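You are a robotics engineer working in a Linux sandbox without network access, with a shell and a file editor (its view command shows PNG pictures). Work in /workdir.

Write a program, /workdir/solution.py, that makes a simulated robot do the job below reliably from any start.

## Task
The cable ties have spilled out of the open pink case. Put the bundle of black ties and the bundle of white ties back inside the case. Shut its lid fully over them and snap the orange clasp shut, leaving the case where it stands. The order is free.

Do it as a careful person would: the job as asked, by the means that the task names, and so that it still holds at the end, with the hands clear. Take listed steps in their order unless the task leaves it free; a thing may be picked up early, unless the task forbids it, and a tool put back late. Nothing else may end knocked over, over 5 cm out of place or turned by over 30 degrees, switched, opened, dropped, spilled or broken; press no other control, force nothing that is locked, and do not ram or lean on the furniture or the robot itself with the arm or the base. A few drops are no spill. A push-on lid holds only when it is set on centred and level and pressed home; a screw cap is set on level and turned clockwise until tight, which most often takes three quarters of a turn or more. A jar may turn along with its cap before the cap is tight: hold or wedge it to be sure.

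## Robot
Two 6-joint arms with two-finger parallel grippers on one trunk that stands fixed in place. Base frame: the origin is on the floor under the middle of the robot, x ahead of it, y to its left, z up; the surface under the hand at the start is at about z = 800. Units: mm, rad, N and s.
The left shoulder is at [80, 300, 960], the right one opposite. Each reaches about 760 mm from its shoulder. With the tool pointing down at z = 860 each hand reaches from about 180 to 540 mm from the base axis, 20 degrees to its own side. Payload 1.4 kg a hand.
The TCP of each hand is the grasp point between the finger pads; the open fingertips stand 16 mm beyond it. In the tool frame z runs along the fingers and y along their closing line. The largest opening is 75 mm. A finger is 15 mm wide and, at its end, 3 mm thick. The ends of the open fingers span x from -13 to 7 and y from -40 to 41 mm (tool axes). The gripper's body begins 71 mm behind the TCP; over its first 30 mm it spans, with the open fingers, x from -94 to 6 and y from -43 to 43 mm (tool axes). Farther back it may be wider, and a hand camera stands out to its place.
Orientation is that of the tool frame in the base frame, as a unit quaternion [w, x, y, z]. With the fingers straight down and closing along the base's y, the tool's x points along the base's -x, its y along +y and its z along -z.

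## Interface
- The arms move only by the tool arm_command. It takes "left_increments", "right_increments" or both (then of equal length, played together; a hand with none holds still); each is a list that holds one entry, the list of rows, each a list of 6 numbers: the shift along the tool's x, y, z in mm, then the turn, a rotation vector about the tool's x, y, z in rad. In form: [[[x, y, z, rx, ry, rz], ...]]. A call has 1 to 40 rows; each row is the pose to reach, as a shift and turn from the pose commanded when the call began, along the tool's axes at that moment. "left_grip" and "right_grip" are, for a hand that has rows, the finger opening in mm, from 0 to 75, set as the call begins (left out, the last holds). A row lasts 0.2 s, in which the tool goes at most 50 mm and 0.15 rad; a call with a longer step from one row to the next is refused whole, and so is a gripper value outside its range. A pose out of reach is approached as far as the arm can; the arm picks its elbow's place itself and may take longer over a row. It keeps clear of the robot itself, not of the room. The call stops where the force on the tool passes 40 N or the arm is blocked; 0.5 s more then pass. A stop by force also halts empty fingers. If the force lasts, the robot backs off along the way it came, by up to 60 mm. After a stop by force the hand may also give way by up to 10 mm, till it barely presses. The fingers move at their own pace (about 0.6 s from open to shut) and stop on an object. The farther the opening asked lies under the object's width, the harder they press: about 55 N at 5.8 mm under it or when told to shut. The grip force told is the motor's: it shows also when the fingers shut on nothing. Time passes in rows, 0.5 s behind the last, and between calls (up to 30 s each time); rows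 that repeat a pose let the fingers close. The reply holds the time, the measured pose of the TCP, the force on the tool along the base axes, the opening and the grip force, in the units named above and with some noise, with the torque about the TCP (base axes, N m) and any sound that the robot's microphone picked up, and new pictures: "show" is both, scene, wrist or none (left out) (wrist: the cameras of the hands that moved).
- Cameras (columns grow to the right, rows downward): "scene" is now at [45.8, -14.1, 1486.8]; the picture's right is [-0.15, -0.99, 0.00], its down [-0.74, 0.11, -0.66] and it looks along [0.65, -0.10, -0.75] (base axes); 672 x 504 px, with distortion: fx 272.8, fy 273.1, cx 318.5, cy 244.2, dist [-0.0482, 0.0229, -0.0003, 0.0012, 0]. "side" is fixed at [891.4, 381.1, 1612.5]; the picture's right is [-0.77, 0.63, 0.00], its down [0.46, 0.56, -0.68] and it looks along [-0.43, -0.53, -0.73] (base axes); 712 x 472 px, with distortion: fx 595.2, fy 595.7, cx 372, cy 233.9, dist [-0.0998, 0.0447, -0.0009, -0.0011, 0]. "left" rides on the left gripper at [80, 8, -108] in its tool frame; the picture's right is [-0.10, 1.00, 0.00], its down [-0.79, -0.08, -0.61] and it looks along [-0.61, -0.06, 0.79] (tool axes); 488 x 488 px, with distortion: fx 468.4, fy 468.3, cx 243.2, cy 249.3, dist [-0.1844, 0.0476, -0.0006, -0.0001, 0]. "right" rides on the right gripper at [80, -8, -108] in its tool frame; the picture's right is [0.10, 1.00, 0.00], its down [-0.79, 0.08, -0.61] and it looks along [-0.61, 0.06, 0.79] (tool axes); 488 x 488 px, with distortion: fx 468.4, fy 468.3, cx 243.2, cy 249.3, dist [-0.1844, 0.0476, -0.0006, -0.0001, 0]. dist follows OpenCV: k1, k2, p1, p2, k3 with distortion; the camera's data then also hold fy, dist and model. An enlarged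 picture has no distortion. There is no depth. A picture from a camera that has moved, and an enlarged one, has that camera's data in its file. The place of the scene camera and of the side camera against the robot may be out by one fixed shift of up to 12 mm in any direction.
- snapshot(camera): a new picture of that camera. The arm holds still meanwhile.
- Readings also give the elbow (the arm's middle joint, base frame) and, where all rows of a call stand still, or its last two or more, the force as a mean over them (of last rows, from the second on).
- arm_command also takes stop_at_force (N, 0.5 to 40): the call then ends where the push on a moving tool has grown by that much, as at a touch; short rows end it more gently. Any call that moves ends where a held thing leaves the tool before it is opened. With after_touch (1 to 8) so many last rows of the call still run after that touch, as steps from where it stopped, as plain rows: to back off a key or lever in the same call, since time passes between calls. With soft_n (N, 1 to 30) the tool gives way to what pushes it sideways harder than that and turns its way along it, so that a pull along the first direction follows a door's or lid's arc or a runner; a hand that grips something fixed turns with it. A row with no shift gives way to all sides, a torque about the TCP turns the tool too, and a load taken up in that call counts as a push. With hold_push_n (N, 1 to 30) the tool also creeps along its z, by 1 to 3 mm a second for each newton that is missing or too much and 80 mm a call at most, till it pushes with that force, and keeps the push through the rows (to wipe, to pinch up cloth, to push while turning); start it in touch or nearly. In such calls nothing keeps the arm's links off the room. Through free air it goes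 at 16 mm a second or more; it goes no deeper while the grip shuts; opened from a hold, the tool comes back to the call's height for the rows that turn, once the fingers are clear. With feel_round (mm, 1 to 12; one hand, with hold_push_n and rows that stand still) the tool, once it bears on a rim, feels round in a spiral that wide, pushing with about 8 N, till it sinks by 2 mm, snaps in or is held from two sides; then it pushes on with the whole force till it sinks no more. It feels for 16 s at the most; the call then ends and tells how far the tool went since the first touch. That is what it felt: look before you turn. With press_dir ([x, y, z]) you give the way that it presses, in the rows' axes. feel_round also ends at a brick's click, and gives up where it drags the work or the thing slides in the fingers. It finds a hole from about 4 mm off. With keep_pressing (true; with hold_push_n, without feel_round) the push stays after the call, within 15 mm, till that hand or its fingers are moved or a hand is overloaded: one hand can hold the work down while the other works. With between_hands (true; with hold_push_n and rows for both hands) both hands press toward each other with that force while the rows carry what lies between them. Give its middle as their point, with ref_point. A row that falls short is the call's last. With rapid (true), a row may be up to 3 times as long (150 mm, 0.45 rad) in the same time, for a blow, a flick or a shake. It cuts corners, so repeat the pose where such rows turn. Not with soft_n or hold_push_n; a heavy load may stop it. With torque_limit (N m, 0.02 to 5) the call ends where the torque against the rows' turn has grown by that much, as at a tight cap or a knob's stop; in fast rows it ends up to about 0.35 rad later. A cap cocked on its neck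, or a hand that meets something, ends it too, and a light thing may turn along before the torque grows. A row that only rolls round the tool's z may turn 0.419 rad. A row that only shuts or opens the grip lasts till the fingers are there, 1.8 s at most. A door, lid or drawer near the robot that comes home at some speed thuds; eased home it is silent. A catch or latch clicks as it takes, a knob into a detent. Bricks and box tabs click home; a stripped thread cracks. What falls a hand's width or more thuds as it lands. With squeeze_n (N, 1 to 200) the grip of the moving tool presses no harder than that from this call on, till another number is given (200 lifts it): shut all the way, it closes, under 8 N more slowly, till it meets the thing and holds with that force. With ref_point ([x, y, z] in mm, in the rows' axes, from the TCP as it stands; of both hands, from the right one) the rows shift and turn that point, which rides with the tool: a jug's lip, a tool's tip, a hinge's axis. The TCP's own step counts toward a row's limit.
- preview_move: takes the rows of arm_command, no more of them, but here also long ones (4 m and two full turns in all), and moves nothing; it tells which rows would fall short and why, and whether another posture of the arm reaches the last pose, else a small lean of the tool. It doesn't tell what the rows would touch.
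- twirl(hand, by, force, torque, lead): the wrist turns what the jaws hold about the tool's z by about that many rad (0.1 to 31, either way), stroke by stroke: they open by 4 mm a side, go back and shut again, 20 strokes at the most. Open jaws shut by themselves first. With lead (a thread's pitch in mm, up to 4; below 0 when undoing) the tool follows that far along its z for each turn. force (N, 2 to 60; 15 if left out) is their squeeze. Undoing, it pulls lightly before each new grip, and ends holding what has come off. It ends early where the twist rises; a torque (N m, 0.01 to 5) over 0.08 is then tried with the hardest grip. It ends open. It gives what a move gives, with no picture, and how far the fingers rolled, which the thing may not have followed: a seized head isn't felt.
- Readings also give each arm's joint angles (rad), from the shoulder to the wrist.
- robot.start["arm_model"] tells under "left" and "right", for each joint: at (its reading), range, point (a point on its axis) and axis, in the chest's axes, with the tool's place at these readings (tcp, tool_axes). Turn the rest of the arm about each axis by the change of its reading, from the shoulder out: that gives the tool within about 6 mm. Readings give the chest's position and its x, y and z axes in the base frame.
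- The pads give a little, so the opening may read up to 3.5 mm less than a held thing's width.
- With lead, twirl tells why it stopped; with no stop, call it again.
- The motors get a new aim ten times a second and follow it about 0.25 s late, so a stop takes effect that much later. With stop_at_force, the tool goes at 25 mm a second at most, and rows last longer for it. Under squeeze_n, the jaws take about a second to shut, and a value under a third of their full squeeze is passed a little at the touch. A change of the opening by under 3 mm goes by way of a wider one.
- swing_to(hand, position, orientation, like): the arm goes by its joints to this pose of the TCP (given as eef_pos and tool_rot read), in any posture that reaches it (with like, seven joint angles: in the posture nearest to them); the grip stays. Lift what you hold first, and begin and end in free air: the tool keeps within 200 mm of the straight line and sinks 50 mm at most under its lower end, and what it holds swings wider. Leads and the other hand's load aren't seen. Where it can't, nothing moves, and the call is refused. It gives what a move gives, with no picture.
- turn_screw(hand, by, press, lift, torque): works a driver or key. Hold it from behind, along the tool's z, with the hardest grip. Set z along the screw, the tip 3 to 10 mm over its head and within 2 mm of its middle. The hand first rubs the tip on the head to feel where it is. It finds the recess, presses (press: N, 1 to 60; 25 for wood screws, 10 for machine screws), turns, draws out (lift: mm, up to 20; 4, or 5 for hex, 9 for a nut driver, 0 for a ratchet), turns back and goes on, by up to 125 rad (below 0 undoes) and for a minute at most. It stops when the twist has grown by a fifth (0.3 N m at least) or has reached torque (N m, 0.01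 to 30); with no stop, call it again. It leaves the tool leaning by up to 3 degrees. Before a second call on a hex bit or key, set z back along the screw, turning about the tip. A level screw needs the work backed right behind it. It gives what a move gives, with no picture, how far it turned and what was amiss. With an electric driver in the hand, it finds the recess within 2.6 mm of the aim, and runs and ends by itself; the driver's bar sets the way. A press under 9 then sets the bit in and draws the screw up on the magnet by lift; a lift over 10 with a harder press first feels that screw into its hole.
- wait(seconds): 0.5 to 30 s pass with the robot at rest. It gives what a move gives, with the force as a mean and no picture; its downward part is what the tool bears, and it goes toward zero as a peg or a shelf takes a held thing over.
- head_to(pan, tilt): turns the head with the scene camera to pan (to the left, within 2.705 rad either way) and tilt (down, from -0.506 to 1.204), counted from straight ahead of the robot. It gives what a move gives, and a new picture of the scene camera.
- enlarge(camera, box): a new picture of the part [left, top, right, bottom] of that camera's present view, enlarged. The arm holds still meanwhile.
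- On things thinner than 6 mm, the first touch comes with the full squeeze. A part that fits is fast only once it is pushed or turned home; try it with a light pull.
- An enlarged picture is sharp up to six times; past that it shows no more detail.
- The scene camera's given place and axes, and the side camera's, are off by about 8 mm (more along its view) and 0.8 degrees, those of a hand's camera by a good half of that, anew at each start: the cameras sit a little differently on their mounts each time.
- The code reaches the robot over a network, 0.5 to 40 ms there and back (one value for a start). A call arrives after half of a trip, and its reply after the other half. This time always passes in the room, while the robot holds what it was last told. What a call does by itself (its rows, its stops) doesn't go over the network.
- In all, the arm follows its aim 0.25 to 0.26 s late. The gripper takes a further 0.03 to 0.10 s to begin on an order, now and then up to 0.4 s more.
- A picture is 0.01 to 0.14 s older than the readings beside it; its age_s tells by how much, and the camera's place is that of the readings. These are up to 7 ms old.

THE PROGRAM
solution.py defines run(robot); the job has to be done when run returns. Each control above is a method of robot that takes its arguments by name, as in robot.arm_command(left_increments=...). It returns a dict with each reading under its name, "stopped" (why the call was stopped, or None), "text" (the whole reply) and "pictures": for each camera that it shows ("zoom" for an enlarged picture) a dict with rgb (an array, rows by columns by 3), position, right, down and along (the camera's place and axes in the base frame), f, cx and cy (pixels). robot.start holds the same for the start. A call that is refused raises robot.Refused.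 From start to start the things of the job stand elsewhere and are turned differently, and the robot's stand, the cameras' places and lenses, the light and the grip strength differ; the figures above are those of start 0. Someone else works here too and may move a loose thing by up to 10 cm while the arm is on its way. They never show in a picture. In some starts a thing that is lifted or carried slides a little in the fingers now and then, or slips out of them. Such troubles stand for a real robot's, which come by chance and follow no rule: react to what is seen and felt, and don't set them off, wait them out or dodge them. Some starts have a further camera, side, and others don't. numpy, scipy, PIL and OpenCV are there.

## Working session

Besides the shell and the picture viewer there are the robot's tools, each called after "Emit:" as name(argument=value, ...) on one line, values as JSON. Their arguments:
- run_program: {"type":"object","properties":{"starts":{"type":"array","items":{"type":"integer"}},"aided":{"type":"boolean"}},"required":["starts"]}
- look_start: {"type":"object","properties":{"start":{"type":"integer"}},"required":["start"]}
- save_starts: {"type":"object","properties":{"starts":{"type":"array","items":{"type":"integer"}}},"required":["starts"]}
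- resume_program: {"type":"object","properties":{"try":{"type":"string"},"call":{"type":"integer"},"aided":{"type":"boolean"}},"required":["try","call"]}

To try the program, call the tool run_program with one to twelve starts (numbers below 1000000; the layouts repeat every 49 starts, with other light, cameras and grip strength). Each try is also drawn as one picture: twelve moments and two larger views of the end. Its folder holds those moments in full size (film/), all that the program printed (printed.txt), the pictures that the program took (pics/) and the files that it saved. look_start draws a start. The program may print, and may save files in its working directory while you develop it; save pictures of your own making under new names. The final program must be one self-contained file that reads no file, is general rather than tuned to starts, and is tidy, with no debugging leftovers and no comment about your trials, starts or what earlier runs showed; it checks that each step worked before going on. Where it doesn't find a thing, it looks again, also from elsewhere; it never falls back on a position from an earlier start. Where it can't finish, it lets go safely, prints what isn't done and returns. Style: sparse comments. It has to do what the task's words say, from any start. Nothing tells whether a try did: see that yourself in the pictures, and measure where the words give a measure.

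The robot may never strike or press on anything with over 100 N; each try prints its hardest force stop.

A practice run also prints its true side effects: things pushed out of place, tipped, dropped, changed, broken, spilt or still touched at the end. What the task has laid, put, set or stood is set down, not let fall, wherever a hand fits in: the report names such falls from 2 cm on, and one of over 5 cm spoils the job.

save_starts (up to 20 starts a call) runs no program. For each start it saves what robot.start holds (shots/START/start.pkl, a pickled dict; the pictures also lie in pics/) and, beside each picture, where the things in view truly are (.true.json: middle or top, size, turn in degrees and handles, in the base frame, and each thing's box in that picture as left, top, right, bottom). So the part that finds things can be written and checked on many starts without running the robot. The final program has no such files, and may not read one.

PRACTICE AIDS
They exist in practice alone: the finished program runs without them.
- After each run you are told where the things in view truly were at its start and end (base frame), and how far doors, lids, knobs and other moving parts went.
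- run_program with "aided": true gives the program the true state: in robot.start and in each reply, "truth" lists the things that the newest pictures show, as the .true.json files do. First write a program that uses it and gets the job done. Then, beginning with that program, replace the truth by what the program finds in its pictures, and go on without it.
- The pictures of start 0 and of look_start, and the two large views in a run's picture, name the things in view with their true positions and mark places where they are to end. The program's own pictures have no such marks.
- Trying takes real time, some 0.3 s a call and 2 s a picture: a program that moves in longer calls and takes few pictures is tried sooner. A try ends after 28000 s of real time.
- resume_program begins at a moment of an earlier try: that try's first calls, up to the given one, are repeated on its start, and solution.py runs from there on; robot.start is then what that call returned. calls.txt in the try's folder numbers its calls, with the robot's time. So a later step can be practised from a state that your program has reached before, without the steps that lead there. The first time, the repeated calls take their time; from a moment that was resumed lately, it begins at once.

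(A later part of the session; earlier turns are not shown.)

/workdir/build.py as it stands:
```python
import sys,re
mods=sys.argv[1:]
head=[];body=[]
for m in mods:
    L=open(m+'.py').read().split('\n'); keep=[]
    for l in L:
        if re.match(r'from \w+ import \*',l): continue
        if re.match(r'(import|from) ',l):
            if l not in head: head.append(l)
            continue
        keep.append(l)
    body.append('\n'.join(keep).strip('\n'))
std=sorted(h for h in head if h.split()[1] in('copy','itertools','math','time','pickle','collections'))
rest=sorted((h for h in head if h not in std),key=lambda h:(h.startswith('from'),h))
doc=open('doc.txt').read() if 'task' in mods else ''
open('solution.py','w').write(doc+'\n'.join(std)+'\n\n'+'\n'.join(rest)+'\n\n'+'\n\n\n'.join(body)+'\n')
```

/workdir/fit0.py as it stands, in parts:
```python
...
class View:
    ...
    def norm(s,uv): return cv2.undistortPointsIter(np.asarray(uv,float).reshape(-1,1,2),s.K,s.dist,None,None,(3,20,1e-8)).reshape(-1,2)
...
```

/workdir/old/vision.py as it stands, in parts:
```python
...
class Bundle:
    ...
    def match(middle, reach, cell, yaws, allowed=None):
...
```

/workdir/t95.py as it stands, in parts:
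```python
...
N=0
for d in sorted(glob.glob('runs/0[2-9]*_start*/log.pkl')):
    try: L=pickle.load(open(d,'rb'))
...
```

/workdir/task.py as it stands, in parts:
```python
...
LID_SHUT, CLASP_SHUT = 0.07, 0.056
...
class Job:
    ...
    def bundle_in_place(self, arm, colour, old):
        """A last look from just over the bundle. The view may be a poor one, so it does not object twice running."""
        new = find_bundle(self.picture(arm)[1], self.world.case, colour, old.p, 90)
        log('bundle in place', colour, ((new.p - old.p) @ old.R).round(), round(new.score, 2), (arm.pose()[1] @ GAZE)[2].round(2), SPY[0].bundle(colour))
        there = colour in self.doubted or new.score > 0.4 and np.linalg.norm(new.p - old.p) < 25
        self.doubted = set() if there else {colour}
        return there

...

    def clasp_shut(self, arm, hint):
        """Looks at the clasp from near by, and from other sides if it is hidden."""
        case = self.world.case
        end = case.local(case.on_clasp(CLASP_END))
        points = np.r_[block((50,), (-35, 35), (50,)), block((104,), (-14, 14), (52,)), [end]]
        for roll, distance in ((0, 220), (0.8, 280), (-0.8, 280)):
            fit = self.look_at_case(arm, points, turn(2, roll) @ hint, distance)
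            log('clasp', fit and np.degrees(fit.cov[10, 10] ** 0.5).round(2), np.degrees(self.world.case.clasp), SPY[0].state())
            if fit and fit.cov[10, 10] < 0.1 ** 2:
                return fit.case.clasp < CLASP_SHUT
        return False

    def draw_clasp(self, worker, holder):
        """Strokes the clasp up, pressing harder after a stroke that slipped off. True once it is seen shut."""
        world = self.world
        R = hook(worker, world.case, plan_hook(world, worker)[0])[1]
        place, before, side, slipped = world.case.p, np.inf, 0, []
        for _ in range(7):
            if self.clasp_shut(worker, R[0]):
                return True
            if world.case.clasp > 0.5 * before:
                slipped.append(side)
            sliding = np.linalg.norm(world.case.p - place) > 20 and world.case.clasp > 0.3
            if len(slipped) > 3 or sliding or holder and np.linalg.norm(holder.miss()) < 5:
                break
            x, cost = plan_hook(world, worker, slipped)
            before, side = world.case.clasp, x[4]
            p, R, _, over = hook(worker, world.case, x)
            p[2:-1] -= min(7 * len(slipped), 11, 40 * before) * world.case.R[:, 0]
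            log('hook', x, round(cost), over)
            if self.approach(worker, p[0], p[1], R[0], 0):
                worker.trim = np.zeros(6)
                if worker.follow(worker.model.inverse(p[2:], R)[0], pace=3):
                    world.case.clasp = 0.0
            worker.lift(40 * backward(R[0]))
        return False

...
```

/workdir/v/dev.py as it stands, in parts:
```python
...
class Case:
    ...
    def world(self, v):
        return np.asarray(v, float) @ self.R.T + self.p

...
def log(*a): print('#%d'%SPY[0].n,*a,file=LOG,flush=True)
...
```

Emit:
run_program(starts=[1001,1013,31,46,64,1015,1016,1018,1009,1004], aided=true)

```text
start 1001: the program ran to its end; ended at 246 s after 120 calls; force stops 0; side effects: none; picture: runs/054_start1001/film.png
truly, at the start (base frame, mm): black cable tie bundle middle [380.0, 215.0, 806.0], turned -144.0 degrees; pink case middle [447.0, -39.0, 818.0], turned -179.0 degrees; white cable tie bundle middle [646.0, 122.0, 806.0], turned 171.0 degrees; pink case lid middle [448.0, -122.0, 889.0], turned to 110.0 degrees (shut 0.0, open 110.0); orange case clasp middle [335.0, -41.0, 815.0], turned to 70.0 degrees (shut 0.0, open 70.0); wound stator middle [375.0, -372.0, 824.0], turned 179.0 degrees; green pen middle [342.0, 381.0, 804.0], turned -110.0 degrees; wound stator middle [420.0, -279.0, 824.0], turned 178.0 degrees; wound stator middle [419.0, -371.0, 861.0], turned -88.0 degrees; wound stator middle [464.0, -280.0, 861.0], turned -92.0 degrees; wound stator middle [463.0, -372.0, 898.0], turned -180.0 degrees; wound stator middle [335.0, -464.0, 824.0], turned -88.0 degrees; wound stator middle [379.0, -464.0, 861.0], turned 179.0 degrees; wound stator middle [463.0,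 -372.0, 824.0], turned 179.0 degrees; wound stator middle [422.0, -463.0, 898.0], turned 179.0 degrees; wound stator middle [508.0, -279.0, 898.0], turned 179.0 degrees
truly, at the end (base frame, mm): black cable tie bundle middle [443.0, -24.0, 810.0], turned -177.0 degrees; pink case middle [449.0, -39.0, 818.0], turned -179.0 degrees; white cable tie bundle middle [458.0, -64.0, 810.0], turned -178.0 degrees; pink case lid middle [448.0, -39.0, 841.0], turned to -0.0 degrees (shut 0.0, open 110.0); orange case clasp middle [345.0, -42.0, 829.0], turned to 0.8 degrees (shut 0.0, open 70.0); wound stator middle [422.0, -463.0, 898.0], turned 179.0 degrees; wound stator middle [379.0, -464.0, 861.0], turned 179.0 degrees; wound stator middle [466.0, -465.0, 935.0], turned 178.0 degrees; wound stator middle [335.0, -464.0, 824.0], turned -88.0 degrees; wound stator middle [408.0, -556.0, 898.0], turned 180.0 degrees; wound stator middle [364.0, -555.0, 861.0], turned -179.0 degrees; wound stator middle [419.0, -371.0, 861.0], turned -88.0 degrees; wound stator middle [452.0, -556.0, 935.0], turned -90.0 degrees; wound stator middle [463.0, -372.0, 898.0], turned -180.0 degrees; wound stator middle [509.0, -464.0, 972.0], turned 180.0 degrees; wound stator middle [375.0, -372.0, 824.0], turned 179.0 degrees
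truly, parts that move: pink case lid turns from 0 (shut) to 110 (open) degrees: 110 at the start, -0 to 110 on the way, -0 at the end; orange case clasp turns from 0 (shut) to 70 (open) degrees: 70 at the start, 0.8 to 70 on the way, 0.8 at the end; black-grip vice lever turns from 0 (shut) to 100 (open) degrees: 0 at the start, 0 to 0 on the way, 0 at the end; black-grip vice jaw slides from -14 (shut) to 2 (open) mm: -0 at the start, -0 to -0 on the way, -0 at the end

start 1013: the program ran to its end; ended at 382 s after 156 calls; force stops 0; side effects: none; picture: runs/054_start1013/film.png
truly, at the start (base frame, mm): black cable tie bundle middle [502.0, -7.0, 806.0], turned -85.0 degrees; pink case middle [650.0, -166.0, 818.0], turned -15.0 degrees; white cable tie bundle middle [611.0, -17.0, 806.0], turned 38.0 degrees; pink case lid middle [672.0, -86.0, 889.0], turned to 110.0 degrees (shut 0.0, open 110.0); orange case clasp middle [759.0, -194.0, 815.0], turned to 70.0 degrees (shut 0.0, open 70.0); wound stator middle [470.0, -329.0, 824.0], turned 178.0 degrees; green pen middle [392.0, 238.0, 804.0], turned -110.0 degrees; wound stator middle [514.0, -330.0, 861.0], turned -92.0 degrees; wound stator middle [425.0, -422.0, 824.0], turned 179.0 degrees; wound stator middle [469.0, -421.0, 861.0], turned -88.0 degrees; wound stator middle [558.0, -329.0, 898.0], turned 179.0 degrees; wound stator middle [513.0, -422.0, 898.0], turned -180.0 degrees; wound stator middle [558.0, -330.0, 824.0], turned -89.0 degrees; wound stator middle [557.0, -423.0, 861.0], turned 178.0 degrees; wound stator middle [557.0, -421.0, 935.0], turned 179.0 degrees; wound stator middle [602.0, -329.0, 861.0], turned 179.0 degrees
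truly, at the end (base frame, mm): black cable tie bundle middle [656.0, -146.0, 810.0], turned 158.0 degrees; pink case middle [647.0, -164.0, 818.0], turned -19.0 degrees; white cable tie bundle middle [636.0, -180.0, 817.0], turned -24.0 degrees; pink case lid middle [648.0, -165.0, 841.0], turned to -0.0 degrees (shut 0.0, open 110.0); orange case clasp middle [746.0, -198.0, 829.0], turned to 0.0 degrees (shut 0.0, open 70.0); wound stator middle [429.0, -514.0, 861.0], turned 179.0 degrees; wound stator middle [472.0, -513.0, 898.0], turned 179.0 degrees; wound stator middle [385.0, -514.0, 824.0], turned -88.0 degrees; wound stator middle [469.0, -421.0, 861.0], turned -88.0 degrees; wound stator middle [425.0, -422.0, 824.0], turned 179.0 degrees; wound stator middle [516.0, -515.0, 935.0], turned 178.0 degrees; wound stator middle [513.0, -422.0, 898.0], turned -180.0 degrees; wound stator middle [414.0, -605.0, 861.0], turned -179.0 degrees; wound stator middle [458.0, -606.0, 898.0], turned 180.0 degrees; wound stator middle [370.0, -607.0, 824.0], turned 179.0 degrees; wound stator middle [559.0, -514.0, 972.0], turned 180.0 degrees
truly, parts that move: pink case lid turns from 0 (shut) to 110 (open) degrees: 110 at the start, -0 to 110 on the way, -0 at the end; orange case clasp turns from 0 (shut) to 70 (open) degrees: 70 at the start, 0 to 70 on the way, 0 at the end; black-grip vice lever turns from 0 (shut) to 100 (open) degrees: 0 at the start, 0 to 0 on the way, 0 at the end

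start 31: the program ran to its end; ended at 277 s after 127 calls; force stops 0; side effects: none; picture: runs/054_start31/film.png
truly, at the start (base frame, mm): black cable tie bundle middle [445.0, 206.0, 806.0], turned -97.0 degrees; pink case middle [572.0, -74.0, 818.0], turned 17.0 degrees; white cable tie bundle middle [588.0, 199.0, 806.0], turned 25.0 degrees; pink case lid middle [549.0, 5.0, 889.0], turned to 110.0 degrees (shut 0.0, open 110.0); orange case clasp middle [680.0, -41.0, 815.0], turned to 70.0 degrees (shut 0.0, open 70.0); wound stator middle [375.0, -372.0, 824.0], turned 179.0 degrees; wound stator middle [420.0, -279.0, 824.0], turned 178.0 degrees; wound stator middle [419.0, -371.0, 861.0], turned -88.0 degrees; green pen middle [342.0, 420.0, 804.0], turned -110.0 degrees; wound stator middle [464.0, -280.0, 861.0], turned -92.0 degrees; wound stator middle [463.0, -372.0, 898.0], turned -180.0 degrees; wound stator middle [335.0, -464.0, 824.0], turned -88.0 degrees; wound stator middle [379.0, -464.0, 861.0], turned 179.0 degrees; wound stator middle [463.0, -372.0, 824.0], turned 179.0 degrees; wound stator middle [508.0, -279.0, 898.0], turned 179.0 degrees; wound stator middle [422.0, -463.0, 898.0], turned 179.0 degrees
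truly, at the end (base frame, mm): black cable tie bundle middle [557.0, -55.0, 810.0], turned -160.0 degrees; pink case middle [570.0, -74.0, 818.0], turned 18.0 degrees; white cable tie bundle middle [572.0, -90.0, 810.0], turned 16.0 degrees; pink case lid middle [571.0, -74.0, 841.0], turned to -0.0 degrees (shut 0.0, open 110.0); orange case clasp middle [670.0, -43.0, 829.0], turned to 0.3 degrees (shut 0.0, open 70.0); wound stator middle [422.0, -463.0, 898.0], turned 179.0 degrees; wound stator middle [379.0, -464.0, 861.0], turned 179.0 degrees; wound stator middle [466.0, -465.0, 935.0], turned 178.0 degrees; wound stator middle [335.0, -464.0, 824.0], turned -88.0 degrees; wound stator middle [408.0, -556.0, 898.0], turned 180.0 degrees; wound stator middle [364.0, -555.0, 861.0], turned -179.0 degrees; wound stator middle [452.0, -556.0, 935.0], turned -90.0 degrees; wound stator middle [419.0, -371.0, 861.0], turned -88.0 degrees; wound stator middle [509.0, -464.0, 972.0], turned 180.0 degrees; wound stator middle [463.0, -372.0, 898.0], turned -180.0 degrees; wound stator middle [375.0, -372.0, 824.0], turned 179.0 degrees
truly, parts that move: pink case lid turns from 0 (shut) to 110 (open) degrees: 110 at the start, 0 to 110 on the way, -0 at the end; orange case clasp turns from 0 (shut) to 70 (open) degrees: 70 at the start, 0.3 to 70 on the way, 0.3 at the end; black-grip vice lever turns from 0 (shut) to 100 (open) degrees: 0 at the start, 0 to 0 on the way, 0 at the end; black-grip vice jaw slides from -14 (shut) to 2 (open) mm: -0 at the start, -0 to -0 on the way, -0 at the end

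start 46: the program ran to its end; ended at 242 s after 117 calls; force stops 0; side effects: none; picture: runs/054_start46/film.png
truly, at the start (base frame, mm): black cable tie bundle middle [372.0, 24.0, 806.0], turned 43.0 degrees; pink case middle [547.0, -126.0, 818.0], turned -89.0 degrees; white cable tie bundle middle [530.0, 24.0, 806.0], turned 22.0 degrees; pink case lid middle [630.0, -126.0, 889.0], turned to 110.0 degrees (shut 0.0, open 110.0); orange case clasp middle [548.0, -238.0, 815.0], turned to 70.0 degrees (shut 0.0, open 70.0); wound stator middle [420.0, -329.0, 824.0], turned 178.0 degrees; wound stator middle [464.0, -330.0, 861.0], turned -92.0 degrees; green pen middle [342.0, 258.0, 804.0], turned -110.0 degrees; wound stator middle [508.0, -329.0, 898.0], turned 179.0 degrees; wound stator middle [419.0, -421.0, 861.0], turned -88.0 degrees; wound stator middle [508.0, -330.0, 824.0], turned -89.0 degrees; wound stator middle [375.0, -422.0, 824.0], turned 179.0 degrees; wound stator middle [463.0, -422.0, 898.0], turned -180.0 degrees; wound stator middle [463.0, -422.0, 824.0], turned 179.0 degrees; wound stator middle [552.0, -329.0, 861.0], turned 179.0 degrees; wound stator middle [507.0, -423.0, 861.0], turned 178.0 degrees
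truly, at the end (base frame, mm): black cable tie bundle middle [566.0, -128.0, 810.0], turned -91.0 degrees; pink case middle [548.0, -127.0, 818.0], turned -90.0 degrees; white cable tie bundle middle [525.0, -135.0, 810.0], turned 80.0 degrees; pink case lid middle [547.0, -128.0, 841.0], turned to -0.0 degrees (shut 0.0, open 110.0); orange case clasp middle [548.0, -231.0, 829.0], turned to 0.2 degrees (shut 0.0, open 70.0); wound stator middle [422.0, -513.0, 898.0], turned 179.0 degrees; wound stator middle [379.0, -514.0, 861.0], turned 179.0 degrees; wound stator middle [466.0, -515.0, 935.0], turned 178.0 degrees; wound stator middle [419.0, -421.0, 861.0], turned -88.0 degrees; wound stator middle [335.0, -514.0, 824.0], turned -88.0 degrees; wound stator middle [463.0, -422.0, 898.0], turned -180.0 degrees; wound stator middle [375.0, -422.0, 824.0], turned 179.0 degrees; wound stator middle [509.0, -514.0, 972.0], turned 180.0 degrees; wound stator middle [408.0, -606.0, 898.0], turned 180.0 degrees; wound stator middle [507.0, -421.0, 935.0], turned 179.0 degrees; wound stator middle [364.0, -605.0, 861.0], turned -179.0 degrees
truly, parts that move: pink case lid turns from 0 (shut) to 110 (open) degrees: 110 at the start, -0 to 110 on the way, -0 at the end; orange case clasp turns from 0 (shut) to 70 (open) degrees: 70 at the start, 0.1 to 70 on the way, 0.2 at the end; black-grip vice lever turns from 0 (shut) to 100 (open) degrees: 0 at the start, 0 to 0 on the way, 0 at the end

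start 64: the program ran to its end; ended at 298 s after 131 calls; force stops 0; side effects: none; picture: runs/054_start64/film.png
truly, at the start (base frame, mm): black cable tie bundle middle [318.0, 52.0, 806.0], turned -71.0 degrees; pink case middle [589.0, -83.0, 818.0], turned -98.0 degrees; white cable tie bundle middle [555.0, 155.0, 806.0], turned -158.0 degrees; pink case lid middle [671.0, -95.0, 889.0], turned to 110.0 degrees (shut 0.0, open 110.0); orange case clasp middle [573.0, -194.0, 815.0], turned to 70.0 degrees (shut 0.0, open 70.0); wound stator middle [375.0, -372.0, 824.0], turned 179.0 degrees; green pen middle [307.0, 342.0, 804.0], turned -110.0 degrees; wound stator middle [420.0, -279.0, 824.0], turned 178.0 degrees; wound stator middle [419.0, -371.0, 861.0], turned -88.0 degrees; wound stator middle [464.0, -280.0, 861.0], turned -92.0 degrees; wound stator middle [463.0, -372.0, 898.0], turned -180.0 degrees; wound stator middle [335.0, -464.0, 824.0], turned -88.0 degrees; wound stator middle [379.0, -464.0, 861.0], turned 179.0 degrees; wound stator middle [463.0, -372.0, 824.0], turned 179.0 degrees; tally book middle [559.0, 308.0, 804.0], turned -172.0 degrees; wound stator middle [422.0, -463.0, 898.0], turned 179.0 degrees
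truly, at the end (base frame, mm): black cable tie bundle middle [609.0, -83.0, 810.0], turned -99.0 degrees; pink case middle [589.0, -83.0, 818.0], turned -99.0 degrees; white cable tie bundle middle [568.0, -73.0, 810.0], turned -99.0 degrees; pink case lid middle [588.0, -84.0, 841.0], turned to -0.0 degrees (shut 0.0, open 110.0); orange case clasp middle [573.0, -186.0, 829.0], turned to 2.1 degrees (shut 0.0, open 70.0); wound stator middle [422.0, -463.0, 898.0], turned 179.0 degrees; wound stator middle [379.0, -464.0, 861.0], turned 179.0 degrees; wound stator middle [466.0, -465.0, 935.0], turned 178.0 degrees; wound stator middle [335.0, -464.0, 824.0], turned -88.0 degrees; wound stator middle [408.0, -556.0, 898.0], turned 180.0 degrees; wound stator middle [364.0, -555.0, 861.0], turned -179.0 degrees; wound stator middle [452.0, -556.0, 935.0], turned -90.0 degrees; wound stator middle [419.0, -371.0, 861.0], turned -88.0 degrees; wound stator middle [509.0, -464.0, 972.0], turned 180.0 degrees; wound stator middle [463.0, -372.0, 898.0], turned -180.0 degrees; wound stator middle [375.0, -372.0, 824.0], turned 179.0 degrees
truly, parts that move: pink case lid turns from 0 (shut) to 110 (open) degrees: 110 at the start, 0 to 110 on the way, -0 at the end; orange case clasp turns from 0 (shut) to 70 (open) degrees: 70 at the start, 2 to 70 on the way, 2.1 at the end; black-grip vice lever turns from 0 (shut) to 100 (open) degrees: 0 at the start, 0 to 0 on the way, 0 at the end

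start 1015: the program ran to its end; ended at 294 s after 130 calls; force stops 0; side effects: none; picture: runs/054_start1015/film.png
truly, at the start (base frame, mm): black cable tie bundle middle [375.0, 19.0, 806.0], turned -179.0 degrees; pink case middle [523.0, -136.0, 818.0], turned -88.0 degrees; white cable tie bundle middle [610.0, 66.0, 806.0], turned -180.0 degrees; pink case lid middle [606.0, -134.0, 889.0], turned to 110.0 degrees (shut 0.0, open 110.0); orange case clasp middle [527.0, -248.0, 815.0], turned to 70.0 degrees (shut 0.0, open 70.0); green pen middle [359.0, 292.0, 804.0], turned -110.0 degrees; wound stator middle [470.0, -329.0, 824.0], turned 178.0 degrees; wound stator middle [514.0, -330.0, 861.0], turned -92.0 degrees; wound stator middle [425.0, -422.0, 824.0], turned 179.0 degrees; wound stator middle [469.0, -421.0, 861.0], turned -88.0 degrees; wound stator middle [558.0, -329.0, 898.0], turned 179.0 degrees; wound stator middle [513.0, -422.0, 898.0], turned -180.0 degrees; wound stator middle [558.0, -330.0, 824.0], turned -89.0 degrees; wound stator middle [513.0, -422.0, 824.0], turned 179.0 degrees; wound stator middle [557.0, -423.0, 861.0], turned 178.0 degrees; wound stator middle [557.0, -421.0, 935.0], turned 179.0 degrees
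truly, at the end (base frame, mm): black cable tie bundle middle [552.0, -143.0, 810.0], turned 94.0 degrees; pink case middle [530.0, -133.0, 818.0], turned -85.0 degrees; white cable tie bundle middle [508.0, -134.0, 810.0], turned 102.0 degrees; pink case lid middle [529.0, -134.0, 841.0], turned to -0.0 degrees (shut 0.0, open 110.0); orange case clasp middle [538.0, -237.0, 829.0], turned to 0.0 degrees (shut 0.0, open 70.0); wound stator middle [429.0, -514.0, 861.0], turned 179.0 degrees; wound stator middle [472.0, -513.0, 898.0], turned 179.0 degrees; wound stator middle [385.0, -514.0, 824.0], turned -88.0 degrees; wound stator middle [469.0, -421.0, 861.0], turned -88.0 degrees; wound stator middle [516.0, -515.0, 935.0], turned 178.0 degrees; wound stator middle [425.0, -422.0, 824.0], turned 179.0 degrees; wound stator middle [513.0, -422.0, 898.0], turned -180.0 degrees; wound stator middle [414.0, -605.0, 861.0], turned -179.0 degrees; wound stator middle [458.0, -606.0, 898.0], turned 180.0 degrees; wound stator middle [370.0, -607.0, 824.0], turned 179.0 degrees; green pen middle [359.0, 292.0, 804.0], turned -110.0 degrees
truly, parts that move: pink case lid turns from 0 (shut) to 110 (open) degrees: 110 at the start, -0 to 110 on the way, -0 at the end; orange case clasp turns from 0 (shut) to 70 (open) degrees: 70 at the start, 0 to 70 on the way, 0 at the end; black-grip vice lever turns from 0 (shut) to 100 (open) degrees: 0 at the start, 0 to 0 on the way, 0 at the end

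start 1016: the program ran to its end; ended at 275 s after 125 calls; force stops 0; side effects: none; picture: runs/054_start1016/film.png
truly, at the start (base frame, mm): black cable tie bundle middle [465.0, 74.0, 806.0], turned -123.0 degrees; pink case middle [653.0, -21.0, 818.0], turned 169.0 degrees; white cable tie bundle middle [696.0, 135.0, 806.0], turned -49.0 degrees; pink case lid middle [637.0, -102.0, 889.0], turned to 110.0 degrees (shut 0.0, open 110.0); orange case clasp middle [542.0, 0.0, 815.0], turned to 70.0 degrees (shut 0.0, open 70.0); wound stator middle [375.0, -322.0, 824.0], turned 179.0 degrees; green pen middle [342.0, 339.0, 804.0], turned -110.0 degrees; wound stator middle [419.0, -321.0, 861.0], turned -88.0 degrees; wound stator middle [335.0, -414.0, 824.0], turned -88.0 degrees; wound stator middle [379.0, -414.0, 861.0], turned 179.0 degrees; wound stator middle [420.0, -229.0, 824.0], turned 178.0 degrees; wound stator middle [463.0, -322.0, 898.0], turned -180.0 degrees; wound stator middle [422.0, -413.0, 898.0], turned 179.0 degrees; wound stator middle [463.0, -322.0, 824.0], turned 179.0 degrees; wound stator middle [422.0, -413.0, 824.0], turned -89.0 degrees; wound stator middle [464.0, -230.0, 861.0], turned -92.0 degrees
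truly, at the end (base frame, mm): black cable tie bundle middle [684.0, 2.0, 810.0], turned 169.0 degrees; pink case middle [671.0, -20.0, 818.0], turned 167.0 degrees; white cable tie bundle middle [663.0, -38.0, 810.0], turned -16.0 degrees; pink case lid middle [670.0, -19.0, 841.0], turned to -0.0 degrees (shut 0.0, open 110.0); orange case clasp middle [569.0, 4.0, 829.0], turned to 0.6 degrees (shut 0.0, open 70.0); wound stator middle [408.0, -506.0, 898.0], turned 180.0 degrees; wound stator middle [422.0, -413.0, 898.0], turned 179.0 degrees; wound stator middle [379.0, -414.0, 861.0], turned 179.0 degrees; wound stator middle [364.0, -505.0, 861.0], turned -179.0 degrees; wound stator middle [452.0, -506.0, 935.0], turned -90.0 degrees; wound stator middle [466.0, -415.0, 935.0], turned 178.0 degrees; wound stator middle [335.0, -414.0, 824.0], turned -88.0 degrees; wound stator middle [320.0, -507.0, 824.0], turned 179.0 degrees; wound stator middle [496.0, -507.0, 972.0], turned -90.0 degrees; wound stator middle [509.0, -414.0, 972.0], turned 180.0 degrees; green pen middle [342.0, 339.0, 804.0], turned -110.0 degrees
truly, parts that move: pink case lid turns from 0 (shut) to 110 (open) degrees: 110 at the start, -0 to 110 on the way, -0 at the end; orange case clasp turns from 0 (shut) to 70 (open) degrees: 70 at the start, 0.6 to 70 on the way, 0.6 at the end; black-grip vice lever turns from 0 (shut) to 100 (open) degrees: 0 at the start, 0 to 0 on the way, 0 at the end

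start 1018: the program ran to its end; ended at 295 s after 135 calls; force stops 0; side effects: none; picture: runs/054_start1018/film.png
truly, at the start (base frame, mm): black cable tie bundle middle [374.0, 176.0, 806.0], turned 36.0 degrees; pink case middle [524.0, 2.0, 818.0], turned 109.0 degrees; white cable tie bundle middle [727.0, 148.0, 806.0], turned 69.0 degrees; pink case lid middle [445.0, -23.0, 889.0], turned to 110.0 degrees (shut 0.0, open 110.0); orange case clasp middle [488.0, 109.0, 815.0], turned to 70.0 degrees (shut 0.0, open 70.0); wound stator middle [420.0, -329.0, 824.0], turned 178.0 degrees; wound stator middle [464.0, -330.0, 861.0], turned -92.0 degrees; wound stator middle [508.0, -329.0, 898.0], turned 179.0 degrees; wound stator middle [419.0, -421.0, 861.0], turned -88.0 degrees; wound stator middle [508.0, -330.0, 824.0], turned -89.0 degrees; green pen middle [342.0, 379.0, 804.0], turned -110.0 degrees; wound stator middle [375.0, -422.0, 824.0], turned 179.0 degrees; wound stator middle [463.0, -422.0, 898.0], turned -180.0 degrees; wound stator middle [463.0, -422.0, 824.0], turned 179.0 degrees; wound stator middle [552.0, -329.0, 861.0], turned 179.0 degrees; wound stator middle [552.0, -331.0, 935.0], turned 180.0 degrees
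truly, at the end (base frame, mm): black cable tie bundle middle [546.0, -2.0, 810.0], turned 105.0 degrees; pink case middle [527.0, -1.0, 818.0], turned 108.0 degrees; white cable tie bundle middle [512.0, -17.0, 810.0], turned -69.0 degrees; pink case lid middle [527.0, 0.0, 841.0], turned to -0.0 degrees (shut 0.0, open 110.0); orange case clasp middle [494.0, 98.0, 829.0], turned to 0.0 degrees (shut 0.0, open 70.0); wound stator middle [422.0, -513.0, 898.0], turned 179.0 degrees; wound stator middle [379.0, -514.0, 861.0], turned 179.0 degrees; wound stator middle [466.0, -515.0, 935.0], turned 178.0 degrees; wound stator middle [419.0, -421.0, 861.0], turned -88.0 degrees; wound stator middle [463.0, -422.0, 898.0], turned -180.0 degrees; wound stator middle [335.0, -514.0, 824.0], turned -88.0 degrees; wound stator middle [375.0, -422.0, 824.0], turned 179.0 degrees; wound stator middle [507.0, -421.0, 935.0], turned 179.0 degrees; wound stator middle [509.0, -514.0, 972.0], turned 180.0 degrees; green pen middle [342.0, 379.0, 804.0], turned -110.0 degrees; wound stator middle [408.0, -606.0, 898.0], turned 180.0 degrees
truly, parts that move: pink case lid turns from 0 (shut) to 110 (open) degrees: 110 at the start, -0 to 110 on the way, -0 at the end; orange case clasp turns from 0 (shut) to 70 (open) degrees: 70 at the start, 0 to 70 on the way, 0 at the end; black-grip vice lever turns from 0 (shut) to 100 (open) degrees: 0 at the start, 0 to 0 on the way, 0 at the end; black-grip vice jaw slides from -14 (shut) to 2 (open) mm: -0 at the start, -0 to -0 on the way, -0 at the end

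start 1009: the program ran to its end; ended at 245 s after 121 calls; force stops 0; side effects: none; picture: runs/054_start1009/film.png
truly, at the start (base frame, mm): black cable tie bundle middle [391.0, 233.0, 806.0], turned -3.0 degrees; pink case middle [524.0, 14.0, 818.0], turned -90.0 degrees; white cable tie bundle middle [623.0, 266.0, 806.0], turned -42.0 degrees; pink case lid middle [607.0, 13.0, 889.0], turned to 110.0 degrees (shut 0.0, open 110.0); orange case clasp middle [524.0, -98.0, 815.0], turned to 70.0 degrees (shut 0.0, open 70.0); wound stator middle [375.0, -372.0, 824.0], turned 179.0 degrees; wound stator middle [420.0, -279.0, 824.0], turned 178.0 degrees; wound stator middle [419.0, -371.0, 861.0], turned -88.0 degrees; wound stator middle [464.0, -280.0, 861.0], turned -92.0 degrees; wound stator middle [463.0, -372.0, 898.0], turned -180.0 degrees; wound stator middle [335.0, -464.0, 824.0], turned -88.0 degrees; wound stator middle [379.0, -464.0, 861.0], turned 179.0 degrees; wound stator middle [463.0, -372.0, 824.0], turned 179.0 degrees; green pen middle [342.0, 468.0, 804.0], turned -110.0 degrees; wound stator middle [422.0, -463.0, 898.0], turned 179.0 degrees; wound stator middle [508.0, -279.0, 898.0], turned 179.0 degrees
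truly, at the end (base frame, mm): black cable tie bundle middle [502.0, 17.0, 810.0], turned 89.0 degrees; pink case middle [519.0, 15.0, 818.0], turned -92.0 degrees; white cable tie bundle middle [543.0, 14.0, 810.0], turned -91.0 degrees; pink case lid middle [518.0, 14.0, 841.0], turned to -0.0 degrees (shut 0.0, open 110.0); orange case clasp middle [514.0, -90.0, 828.0], turned to 3.0 degrees (shut 0.0, open 70.0); wound stator middle [422.0, -463.0, 898.0], turned 179.0 degrees; wound stator middle [379.0, -464.0, 861.0], turned 179.0 degrees; wound stator middle [466.0, -465.0, 935.0], turned 178.0 degrees; wound stator middle [408.0, -556.0, 898.0], turned 180.0 degrees; wound stator middle [335.0, -464.0, 824.0], turned -88.0 degrees; wound stator middle [364.0, -555.0, 861.0], turned -179.0 degrees; wound stator middle [452.0, -556.0, 935.0], turned -90.0 degrees; wound stator middle [509.0, -464.0, 972.0], turned 180.0 degrees; wound stator middle [419.0, -371.0, 861.0], turned -88.0 degrees; wound stator middle [463.0, -372.0, 898.0], turned -180.0 degrees; wound stator middle [375.0, -372.0, 824.0], turned 179.0 degrees
truly, parts that move: pink case lid turns from 0 (shut) to 110 (open) degrees: 110 at the start, -0 to 110 on the way, -0 at the end; orange case clasp turns from 0 (shut) to 70 (open) degrees: 70 at the start, 2.9 to 70 on the way, 3 at the end; black-grip vice lever turns from 0 (shut) to 100 (open) degrees: 0 at the start, 0 to 0 on the way, 0 at the end

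start 1004: the program ran to its end; ended at 369 s after 173 calls; force stops 0; side effects: none; picture: runs/054_start1004/film.png
truly, at the start (base frame, mm): black cable tie bundle middle [387.0, 140.0, 806.0], turned 37.0 degrees; pink case middle [528.0, -28.0, 818.0], turned -39.0 degrees; white cable tie bundle middle [590.0, 131.0, 806.0], turned -173.0 degrees; pink case lid middle [580.0, 36.0, 889.0], turned to 110.0 degrees (shut 0.0, open 110.0); orange case clasp middle [616.0, -98.0, 815.0], turned to 70.0 degrees (shut 0.0, open 70.0); wound stator middle [420.0, -329.0, 824.0], turned 178.0 degrees; wound stator middle [464.0, -330.0, 861.0], turned -92.0 degrees; green pen middle [342.0, 327.0, 804.0], turned -110.0 degrees; wound stator middle [508.0, -329.0, 898.0], turned 179.0 degrees; wound stator middle [419.0, -421.0, 861.0], turned -88.0 degrees; wound stator middle [508.0, -330.0, 824.0], turned -89.0 degrees; wound stator middle [375.0, -422.0, 824.0], turned 179.0 degrees; wound stator middle [463.0, -422.0, 898.0], turned -180.0 degrees; wound stator middle [463.0, -422.0, 824.0], turned 179.0 degrees; wound stator middle [552.0, -329.0, 861.0], turned 179.0 degrees; wound stator middle [507.0, -423.0, 861.0], turned 178.0 degrees
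truly, at the end (base frame, mm): black cable tie bundle middle [540.0, -14.0, 810.0], turned -39.0 degrees; pink case middle [526.0, -32.0, 818.0], turned -38.0 degrees; white cable tie bundle middle [515.0, -52.0, 810.0], turned 142.0 degrees; pink case lid middle [526.0, -33.0, 841.0], turned to -0.0 degrees (shut 0.0, open 110.0); orange case clasp middle [607.0, -96.0, 829.0], turned to 0.0 degrees (shut 0.0, open 70.0); wound stator middle [422.0, -513.0, 898.0], turned 179.0 degrees; wound stator middle [379.0, -514.0, 861.0], turned 179.0 degrees; wound stator middle [466.0, -515.0, 935.0], turned 178.0 degrees; wound stator middle [419.0, -421.0, 861.0], turned -88.0 degrees; wound stator middle [463.0, -422.0, 898.0], turned -180.0 degrees; wound stator middle [335.0, -514.0, 824.0], turned -88.0 degrees; wound stator middle [375.0, -422.0, 824.0], turned 179.0 degrees; wound stator middle [509.0, -514.0, 972.0], turned 180.0 degrees; wound stator middle [507.0, -421.0, 935.0], turned 179.0 degrees; wound stator middle [408.0, -606.0, 898.0], turned 180.0 degrees; wound stator middle [364.0, -605.0, 861.0], turned -179.0 degrees
truly, parts that move: pink case lid turns from 0 (shut) to 110 (open) degrees: 110 at the start, -0 to 110 on the way, -0 at the end; orange case clasp turns from 0 (shut) to 70 (open) degrees: 70 at the start, 0 to 70 on the way, 0 at the end; black-grip vice lever turns from 0 (shut) to 100 (open) degrees: 0 at the start, 0 to 0 on the way, 0 at the end; black-grip vice jaw slides from -14 (shut) to 2 (open) mm: -0 at the start, -0 to -0 on the way, -0 at the end
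```

```bash
cd /workdir && python3 sm.py 054 | cut -c1-260; grep -H "bundle in place" runs/054*/log.txt | sed 's/runs.054_start//; s/.log.txt//; s/bundle in place //; s/TRUE.*//' ; sed -i 's/runs\/0\[2-9\]\*_start/runs\/054_start/' t95.py; python3 t95.py
```

```text
054_start46 c3 G25 R c8 G25 R lid0 share17r share17r cl70 h(15,1.8) cl6 h(2,0.8) cl2 S1 
054_start1009 c8 G25 R c6 G24 R [#83thud] lid0 share7r cl71 h(6,1.1) cl8 h(2,0.6) cl2 S4 
054_start1001 c4 G25 R c4 c9 G25 R [#88thud] lid0 share9r cl71 h(5,0.8) cl2 S2 
054_start1016 c7 G25 R c5 G25 R [#86thud] lid0 share9r cl71 h(5,0.8) cl12 h(3,0.8) cl2 S2 
054_start1018 c6 G25 R draw draw c11 G25 R [#107thud] lid-0 share6l cl72 h(5,0.8) cl1 S2 
054_start64 c4 G25 R c9 c5 G25 R [#82thud] lid1 share20r share18r cl71 h(18,1.8) cl72 h(20,1.8) cl14 h(6,0.8) cl3 S3 
054_start31 c5 G25 R c11 G26 R [#71thud] lid-0 share9l share11l cl72 h(9,0.8) cl19 h(10,0.8) cl19 h(9,0.8) cl-1 S-1 
054_start1015 c4 G25 R c13 G25 R [#74thud] lid0 share24r share24r cl73 h(26,1.3) cl71 h(33,1.2) cl47 h(38,1.2) cl2 S0 
054_start1004 c4 G0 c2 G25 R c11 G26 [#74stopped in row 8 (left hand): the held thing left the tool;] ? draw c6 G25 R [#142thud] lid-0 share8r cl73 h(9,1.2) cl2 S0 
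054_start1013 c4 G25 R draw ? c14 G11 R [#90thud] lid0 sl sl sl share17r share23r cl69 h(15,1.9) cl-1 S-2 sl sl 
1001:#16 black [9. 0. 0.] 0.81 -0.27 
1001:#48 white [-100.  -42.    0.] 0.21 -0.36 
1001:#58 white [-5. -0.  0.] 0.52 -0.14 
1004:#16 black [ 4. -0.  0.] 0.77 -0.54 
1004:#32 black [ 1. -2.  0.] 0.71 -0.68 
1004:#65 white [3. 5. 0.] 0.5 -0.39 
1004:#108 white [-2. -4.  0.] 0.74 -0.33 
1009:#16 black [10. -2.  0.] 0.61 -0.07 
1009:#52 white [-1.  4.  0.] 0.62 -0.37 
1013:#16 black [ 3. -2.  0.] 0.75 -0.39 
1013:#59 white [22.  3.  0.] 0.56 -0.01 
1015:#16 black [ 7. -0.  0.] 0.75 -0.5 
1015:#43 white [ 3. -0.  0.] 0.8 -0.09 
1016:#24 black [ 6. -1.  0.] 0.78 -0.13 
1016:#53 white [-2.  1.  0.] 0.75 -0.17 
1018:#16 black [ 6. -0.  0.] 0.78 -0.29 
1018:#73 white [-4.  5.  0.] 0.49 -0.08 
31:#16 black [ 9. -1.  0.] 0.8 -0.2 
31:#42 white [ 8. -3.  0.] 0.7 -0.08 
46:#16 black [ 2. -2.  0.] 0.76 -0.7 
46:#46 white [ 4. -2.  0.] 0.57 -0.33 
64:#16 black [ 1. -1.  0.] 0.72 -0.54 
64:#44 white [-71.  53.   0.] 0.18 -0.1 
64:#54 white [ 6. -2.  0.] 0.61 -0.25 
054_start1001 46 MOVE white [646. 122. 806.] [-83.  12.   0.] yaw 171.0 0.0 dist before 120 after 76 gap 45 t 97
054_start1004 17 MOVE black [387. 140. 806.] [-51. -60.   0.] yaw 37.0 1.0 dist before 73 after 31 gap 46 t 30
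054_start1004 74 SLIP white [573. 136. 859.] [625.  46. 806.] tcp [ 622.  108. 1018.] stopped in row 8 ( rows 22
054_start64 42 MOVE white [555. 155. 806.] [-93.  19.   0.] yaw -158.0 0.0 dist before 128 after 76 gap 46 t 80
10
```

```bash
cd /workdir && cat > t101.py <<'E'
import glob,re,numpy as np,sys
np.set_printoptions(suppress=True,linewidth=200,precision=1)
rows=[];final=[]
for d in sorted(sum((glob.glob(f'runs/{r}_start*/log.txt') for r in sys.argv[1:]),[])):
    prev=None;hook=None;last=None
    for l in open(d):
        if m:=re.match(r'#\d+ clasp (\S+) (\S+) case d\[(.*?)\].* clasp (\S+)',l):
            if m.group(1)=='in': continue
            cur=(float(m.group(2)),np.array(m.group(3).split(),float),float(m.group(4)))
            if prev and hook: rows.append((d[5:-8],prev[2],prev[0],cur[2],cur[0],np.linalg.norm(cur[1]-prev[1]),hook))
            prev,hook=cur,None
        elif m:=re.match(r'#\d+ hook \[(.*?)\] (\S+) (\S+)',l): hook=(np.array(m.group(1).split(),float),float(m.group(3)))
        elif m:=re.match(r'#\d+ clasp in survey (\S+).* clasp (\S+)',l): last=float(m.group(2)); prev=None
    if last is not None: final.append(last)
print('final',np.sort(final))
print('first strokes: after/moved',' '.join('%.1f/%.0f'%(r[3],r[5]) for r in sorted(rows,key=lambda r:r[3]) if r[1]>30))
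for r in sorted(rows,key=lambda r:r[1]):
    if r[1]<=30: print('%-14s true %.1f (read %.1f) -> %.1f (read %.1f) moved %.0f side %.0f over %.1f'%(*r[:6],r[6][0][4],r[6][1]))
E
python3 t101.py 04[2379] 052 054
```

```text
final [0.  0.  0.  0.  0.  0.  0.  0.  0.  0.  0.  0.  0.  0.  0.  0.  0.  0.  0.  0.  0.  0.  0.  0.  0.  0.  0.  0.  0.  0.  0.  0.  0.  0.  0.  0.  0.  0.  0.  0.1 0.1 0.1 0.2 0.2 0.2 0.2 0.2 0.3 0.3
 0.4 0.4 0.6 0.8 1.9 2.1 3. ]
first strokes: after/moved 0.0/0 0.0/0 0.0/4 0.0/0 0.0/2 0.0/1 0.0/1 0.0/2 0.0/1 0.0/1 0.0/2 0.0/1 0.0/4 0.0/0 0.0/1 0.0/3 0.0/1 0.0/4 0.0/1 0.0/5 0.0/0 0.0/6 0.0/3 0.0/3 0.0/0 0.0/0 0.0/1 0.0/4 0.2/1 0.3/1 0.8/2 2.8/5 2.9/3 3.2/6 3.8/3 4.2/1 4.9/1 5.6/5 5.8/5 6.2/1 6.4/3 6.7/0 7.3/1 7.7/0 9.0/1 10.9/8 12.7/7 13.2/0 15.4/3 16.1/3 17.8/2 18.4/6 22.1/1 22.4/1 23.8/1 24.9/1 29.5/2 31.0/1 40.6/0 43.1/1 44.1/6 44.5/1 49.1/5 50.9/1 52.0/1 54.4/0 56.2/0 58.0/0 59.0/4 59.8/4 68.0/2 68.1/4 68.2/4 68.4/2 68.4/4 69.6/0 69.9/3 70.0/14 70.0/6 70.0/14 70.0/9 70.0/1 70.0/4 70.0/0 70.0/1 70.0/1 70.0/4 70.0/2 70.0/0
042_start0     true 0.0 (read 0.8) -> 0.0 (read 1.6) moved 0 side 0 over 0.7
042_start11    true 0.0 (read 0.7) -> 0.0 (read 1.3) moved 0 side -0 over 0.7
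042_start14    true 0.0 (read 1.6) -> 0.0 (read 1.3) moved 0 side -0 over 0.8
042_start21    true 0.0 (read 1.9) -> 0.0 (read 0.8) moved 1 side -0 over 0.4
042_start23    true 0.0 (read -2.1) -> 0.0 (read 0.5) moved 2 side -0 over 0.7
042_start27    true 0.0 (read 0.7) -> 1.1 (read 4.1) moved 0 side -0 over 0.6
042_start27    true 0.0 (read 0.7) -> 0.0 (read 2.8) moved 0 side 1 over 0.8
042_start36    true 0.0 (read 1.2) -> 0.0 (read 1.0) moved 0 side -0 over 0.0
043_start25    true 0.0 (read 0.6) -> 0.0 (read 1.5) moved 3 side 0 over 0.8
043_start27    true 0.0 (read 1.2) -> 0.1 (read 2.9) moved 0 side -0 over 0.8
043_start33    true 0.0 (read -0.4) -> 0.0 (read 0.4) moved 0 side -0 over 0.8
043_start43    true 0.0 (read -0.3) -> 0.0 (read 0.0) moved 1 side -0 over 0.8
043_start44    true 0.0 (read -0.5) -> 0.0 (read 0.7) moved 1 side -0 over 0.7
043_start27    true 0.1 (read 2.9) -> 0.0 (read 1.8) moved 1 side 1 over 0.8
042_start27    true 1.1 (read 4.1) -> 36.3 (read 38.1) moved 1 side -1 over 0.0
043_start35    true 2.0 (read 2.9) -> 0.0 (read 0.8) moved 0 side 0 over 0.9
043_start23    true 2.8 (read 0.3) -> 0.0 (read 1.1) moved 5 side 0 over 0.8
042_start39    true 2.9 (read 3.7) -> 0.0 (read 1.3) moved 1 side -0 over 0.0
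049_start108   true 3.2 (read 4.0) -> 0.0 (read 0.7) moved 2 side 0 over 0.0
042_start67    true 3.3 (read 5.0) -> 0.0 (read 1.2) moved 0 side 1 over 0.8
049_start110   true 3.8 (read 5.3) -> 0.0 (read 1.8) moved 0 side 0 over 0.5
052_start1006  true 4.2 (read 4.4) -> 0.0 (read 1.8) moved 0 side 0 over 0.5
047_start91    true 4.4 (read 5.6) -> 11.4 (read 12.3) moved 0 side 0 over 0.8
054_start46    true 4.9 (read 6.5) -> 0.2 (read 2.4) moved 0 side -0 over 0.8
052_start1017  true 5.6 (read 6.0) -> 1.9 (read 3.0) moved 1 side -0 over 0.7
042_start2     true 5.8 (read 6.2) -> 0.0 (read 0.4) moved 1 side 0 over 0.0
042_start67    true 6.2 (read 7.2) -> 3.3 (read 5.0) moved 0 side -0 over 0.8
054_start1009  true 6.4 (read 8.2) -> 2.9 (read 2.5) moved 0 side 0 over 0.6
047_start95    true 6.7 (read 7.7) -> 0.4 (read 1.6) moved 0 side 0 over 0.8
043_start15    true 7.3 (read 8.3) -> 0.1 (read 1.0) moved 0 side 0 over 0.8
047_start64    true 7.7 (read 8.8) -> 13.8 (read 15.0) moved 0 side 0 over 0.8
042_start31    true 8.6 (read 9.6) -> 0.0 (read 0.3) moved 1 side -1 over 0.7
047_start84    true 9.0 (read 9.5) -> 0.2 (read 0.9) moved 0 side -0 over 0.7
043_start40    true 10.8 (read 11.2) -> 0.0 (read 1.0) moved 1 side 0 over 0.8
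054_start1016  true 10.9 (read 11.7) -> 0.6 (read 1.6) moved 9 side 0 over 0.8
047_start91    true 11.4 (read 12.3) -> 0.0 (read 0.6) moved 2 side 1 over 1.0
043_start46    true 11.7 (read 13.0) -> 0.1 (read 2.0) moved 0 side 0 over 0.8
043_start5     true 12.7 (read 13.3) -> 0.4 (read 1.4) moved 2 side 0 over 0.8
054_start64    true 13.2 (read 14.2) -> 2.0 (read 2.7) moved 0 side 0 over 0.8
047_start89    true 13.7 (read 13.7) -> 0.0 (read -0.1) moved 0 side -0 over 0.8
047_start64    true 13.8 (read 15.0) -> 0.0 (read 1.8) moved 3 side 1 over 1.1
043_start35    true 14.1 (read 14.3) -> 2.0 (read 2.9) moved 0 side 0 over 1.2
047_start91    true 15.4 (read 17.0) -> 4.4 (read 5.6) moved 1 side 0 over 0.8
047_start54    true 16.1 (read 17.2) -> 0.2 (read 0.4) moved 4 side -0 over 0.8
043_start40    true 17.7 (read 18.1) -> 10.8 (read 10.7) moved 1 side -1 over 0.5
054_start31    true 17.8 (read 19.0) -> 18.5 (read 19.3) moved 0 side -1 over 0.8
042_start36    true 18.4 (read 20.3) -> 0.0 (read 1.2) moved 0 side -0 over 0.1
054_start31    true 18.5 (read 19.3) -> 0.3 (read -0.6) moved 0 side -1 over 0.8
047_start89    true 22.1 (read 22.7) -> 13.7 (read 15.8) moved 0 side 0 over 1.6
042_start31    true 22.4 (read 23.6) -> 8.6 (read 9.6) moved 0 side -1 over 0.8
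043_start40    true 23.8 (read 23.7) -> 17.7 (read 18.1) moved 1 side -1 over 0.5
043_start46    true 24.9 (read 26.9) -> 15.6 (read 17.8) moved 1 side 1 over 1.3
043_start35    true 29.5 (read 30.3) -> 14.1 (read 14.3) moved 1 side 1 over 1.3
```

```bash
cd /workdir && python3 - <<'E'
def sub(f,a,b):
    s=open(f).read(); assert s.count(a)==1,(f,a,s.count(a)); open(f,'w').write(s.replace(a,b))
sub('task.py','def clasp_shut(self, arm, hint):','def clasp_shut(self, arm, hint, limit):')
sub('task.py','return fit.case.clasp < CLASP_SHUT','return fit.case.clasp < limit')
sub('task.py','''            if self.clasp_shut(worker, R[0]):
                return True
            if world.case.clasp > 0.5 * before:
''','''            # A clasp that is only just shut gets one more stroke to seat it.
            if self.clasp_shut(worker, R[0], CLASP_SHUT * (1 if before < CLASP_SHUT else 0.7)):
                return True
            if world.case.clasp > max(0.5 * before, CLASP_SHUT):
''')
E
python3 build.py kin vision arm world plan task spy2 exp10 && cp solution.py v/dev.py && python3 final.py && cp solution.py old/final2.py && python3 -c "import ast;ast.parse(open('solution.py').read())" && head -22 solution.py
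```

```text
1648 lines; longest 125
"""Puts both bundles of cable ties into the pink case, then shuts its lid and its clasp.

The head camera finds the case, the bundles and the obstacles. The case's known shape calibrates each arm through
its hand camera. Every move is searched for within reach and clear of the room, and checked in a new picture.
Units are mm and rad, in the base frame.
"""
import copy

import cv2
import numpy as np
from scipy import ndimage
from scipy.spatial.distance import cdist
from scipy.spatial.transform import Rotation as Rot

TABLE = 800.0
UP = np.array([0.0, 0.0, 1.0])
DOWN_TOOL = np.diag([-1.0, 1.0, -1.0])
JOINTS = [0, 1, 3, 4, 5, 6]


def rot(v):
    return Rot.from_rotvec(np.reshape(v, (-1, 3))).as_matrix().reshape(*np.shape(v), 3)
```

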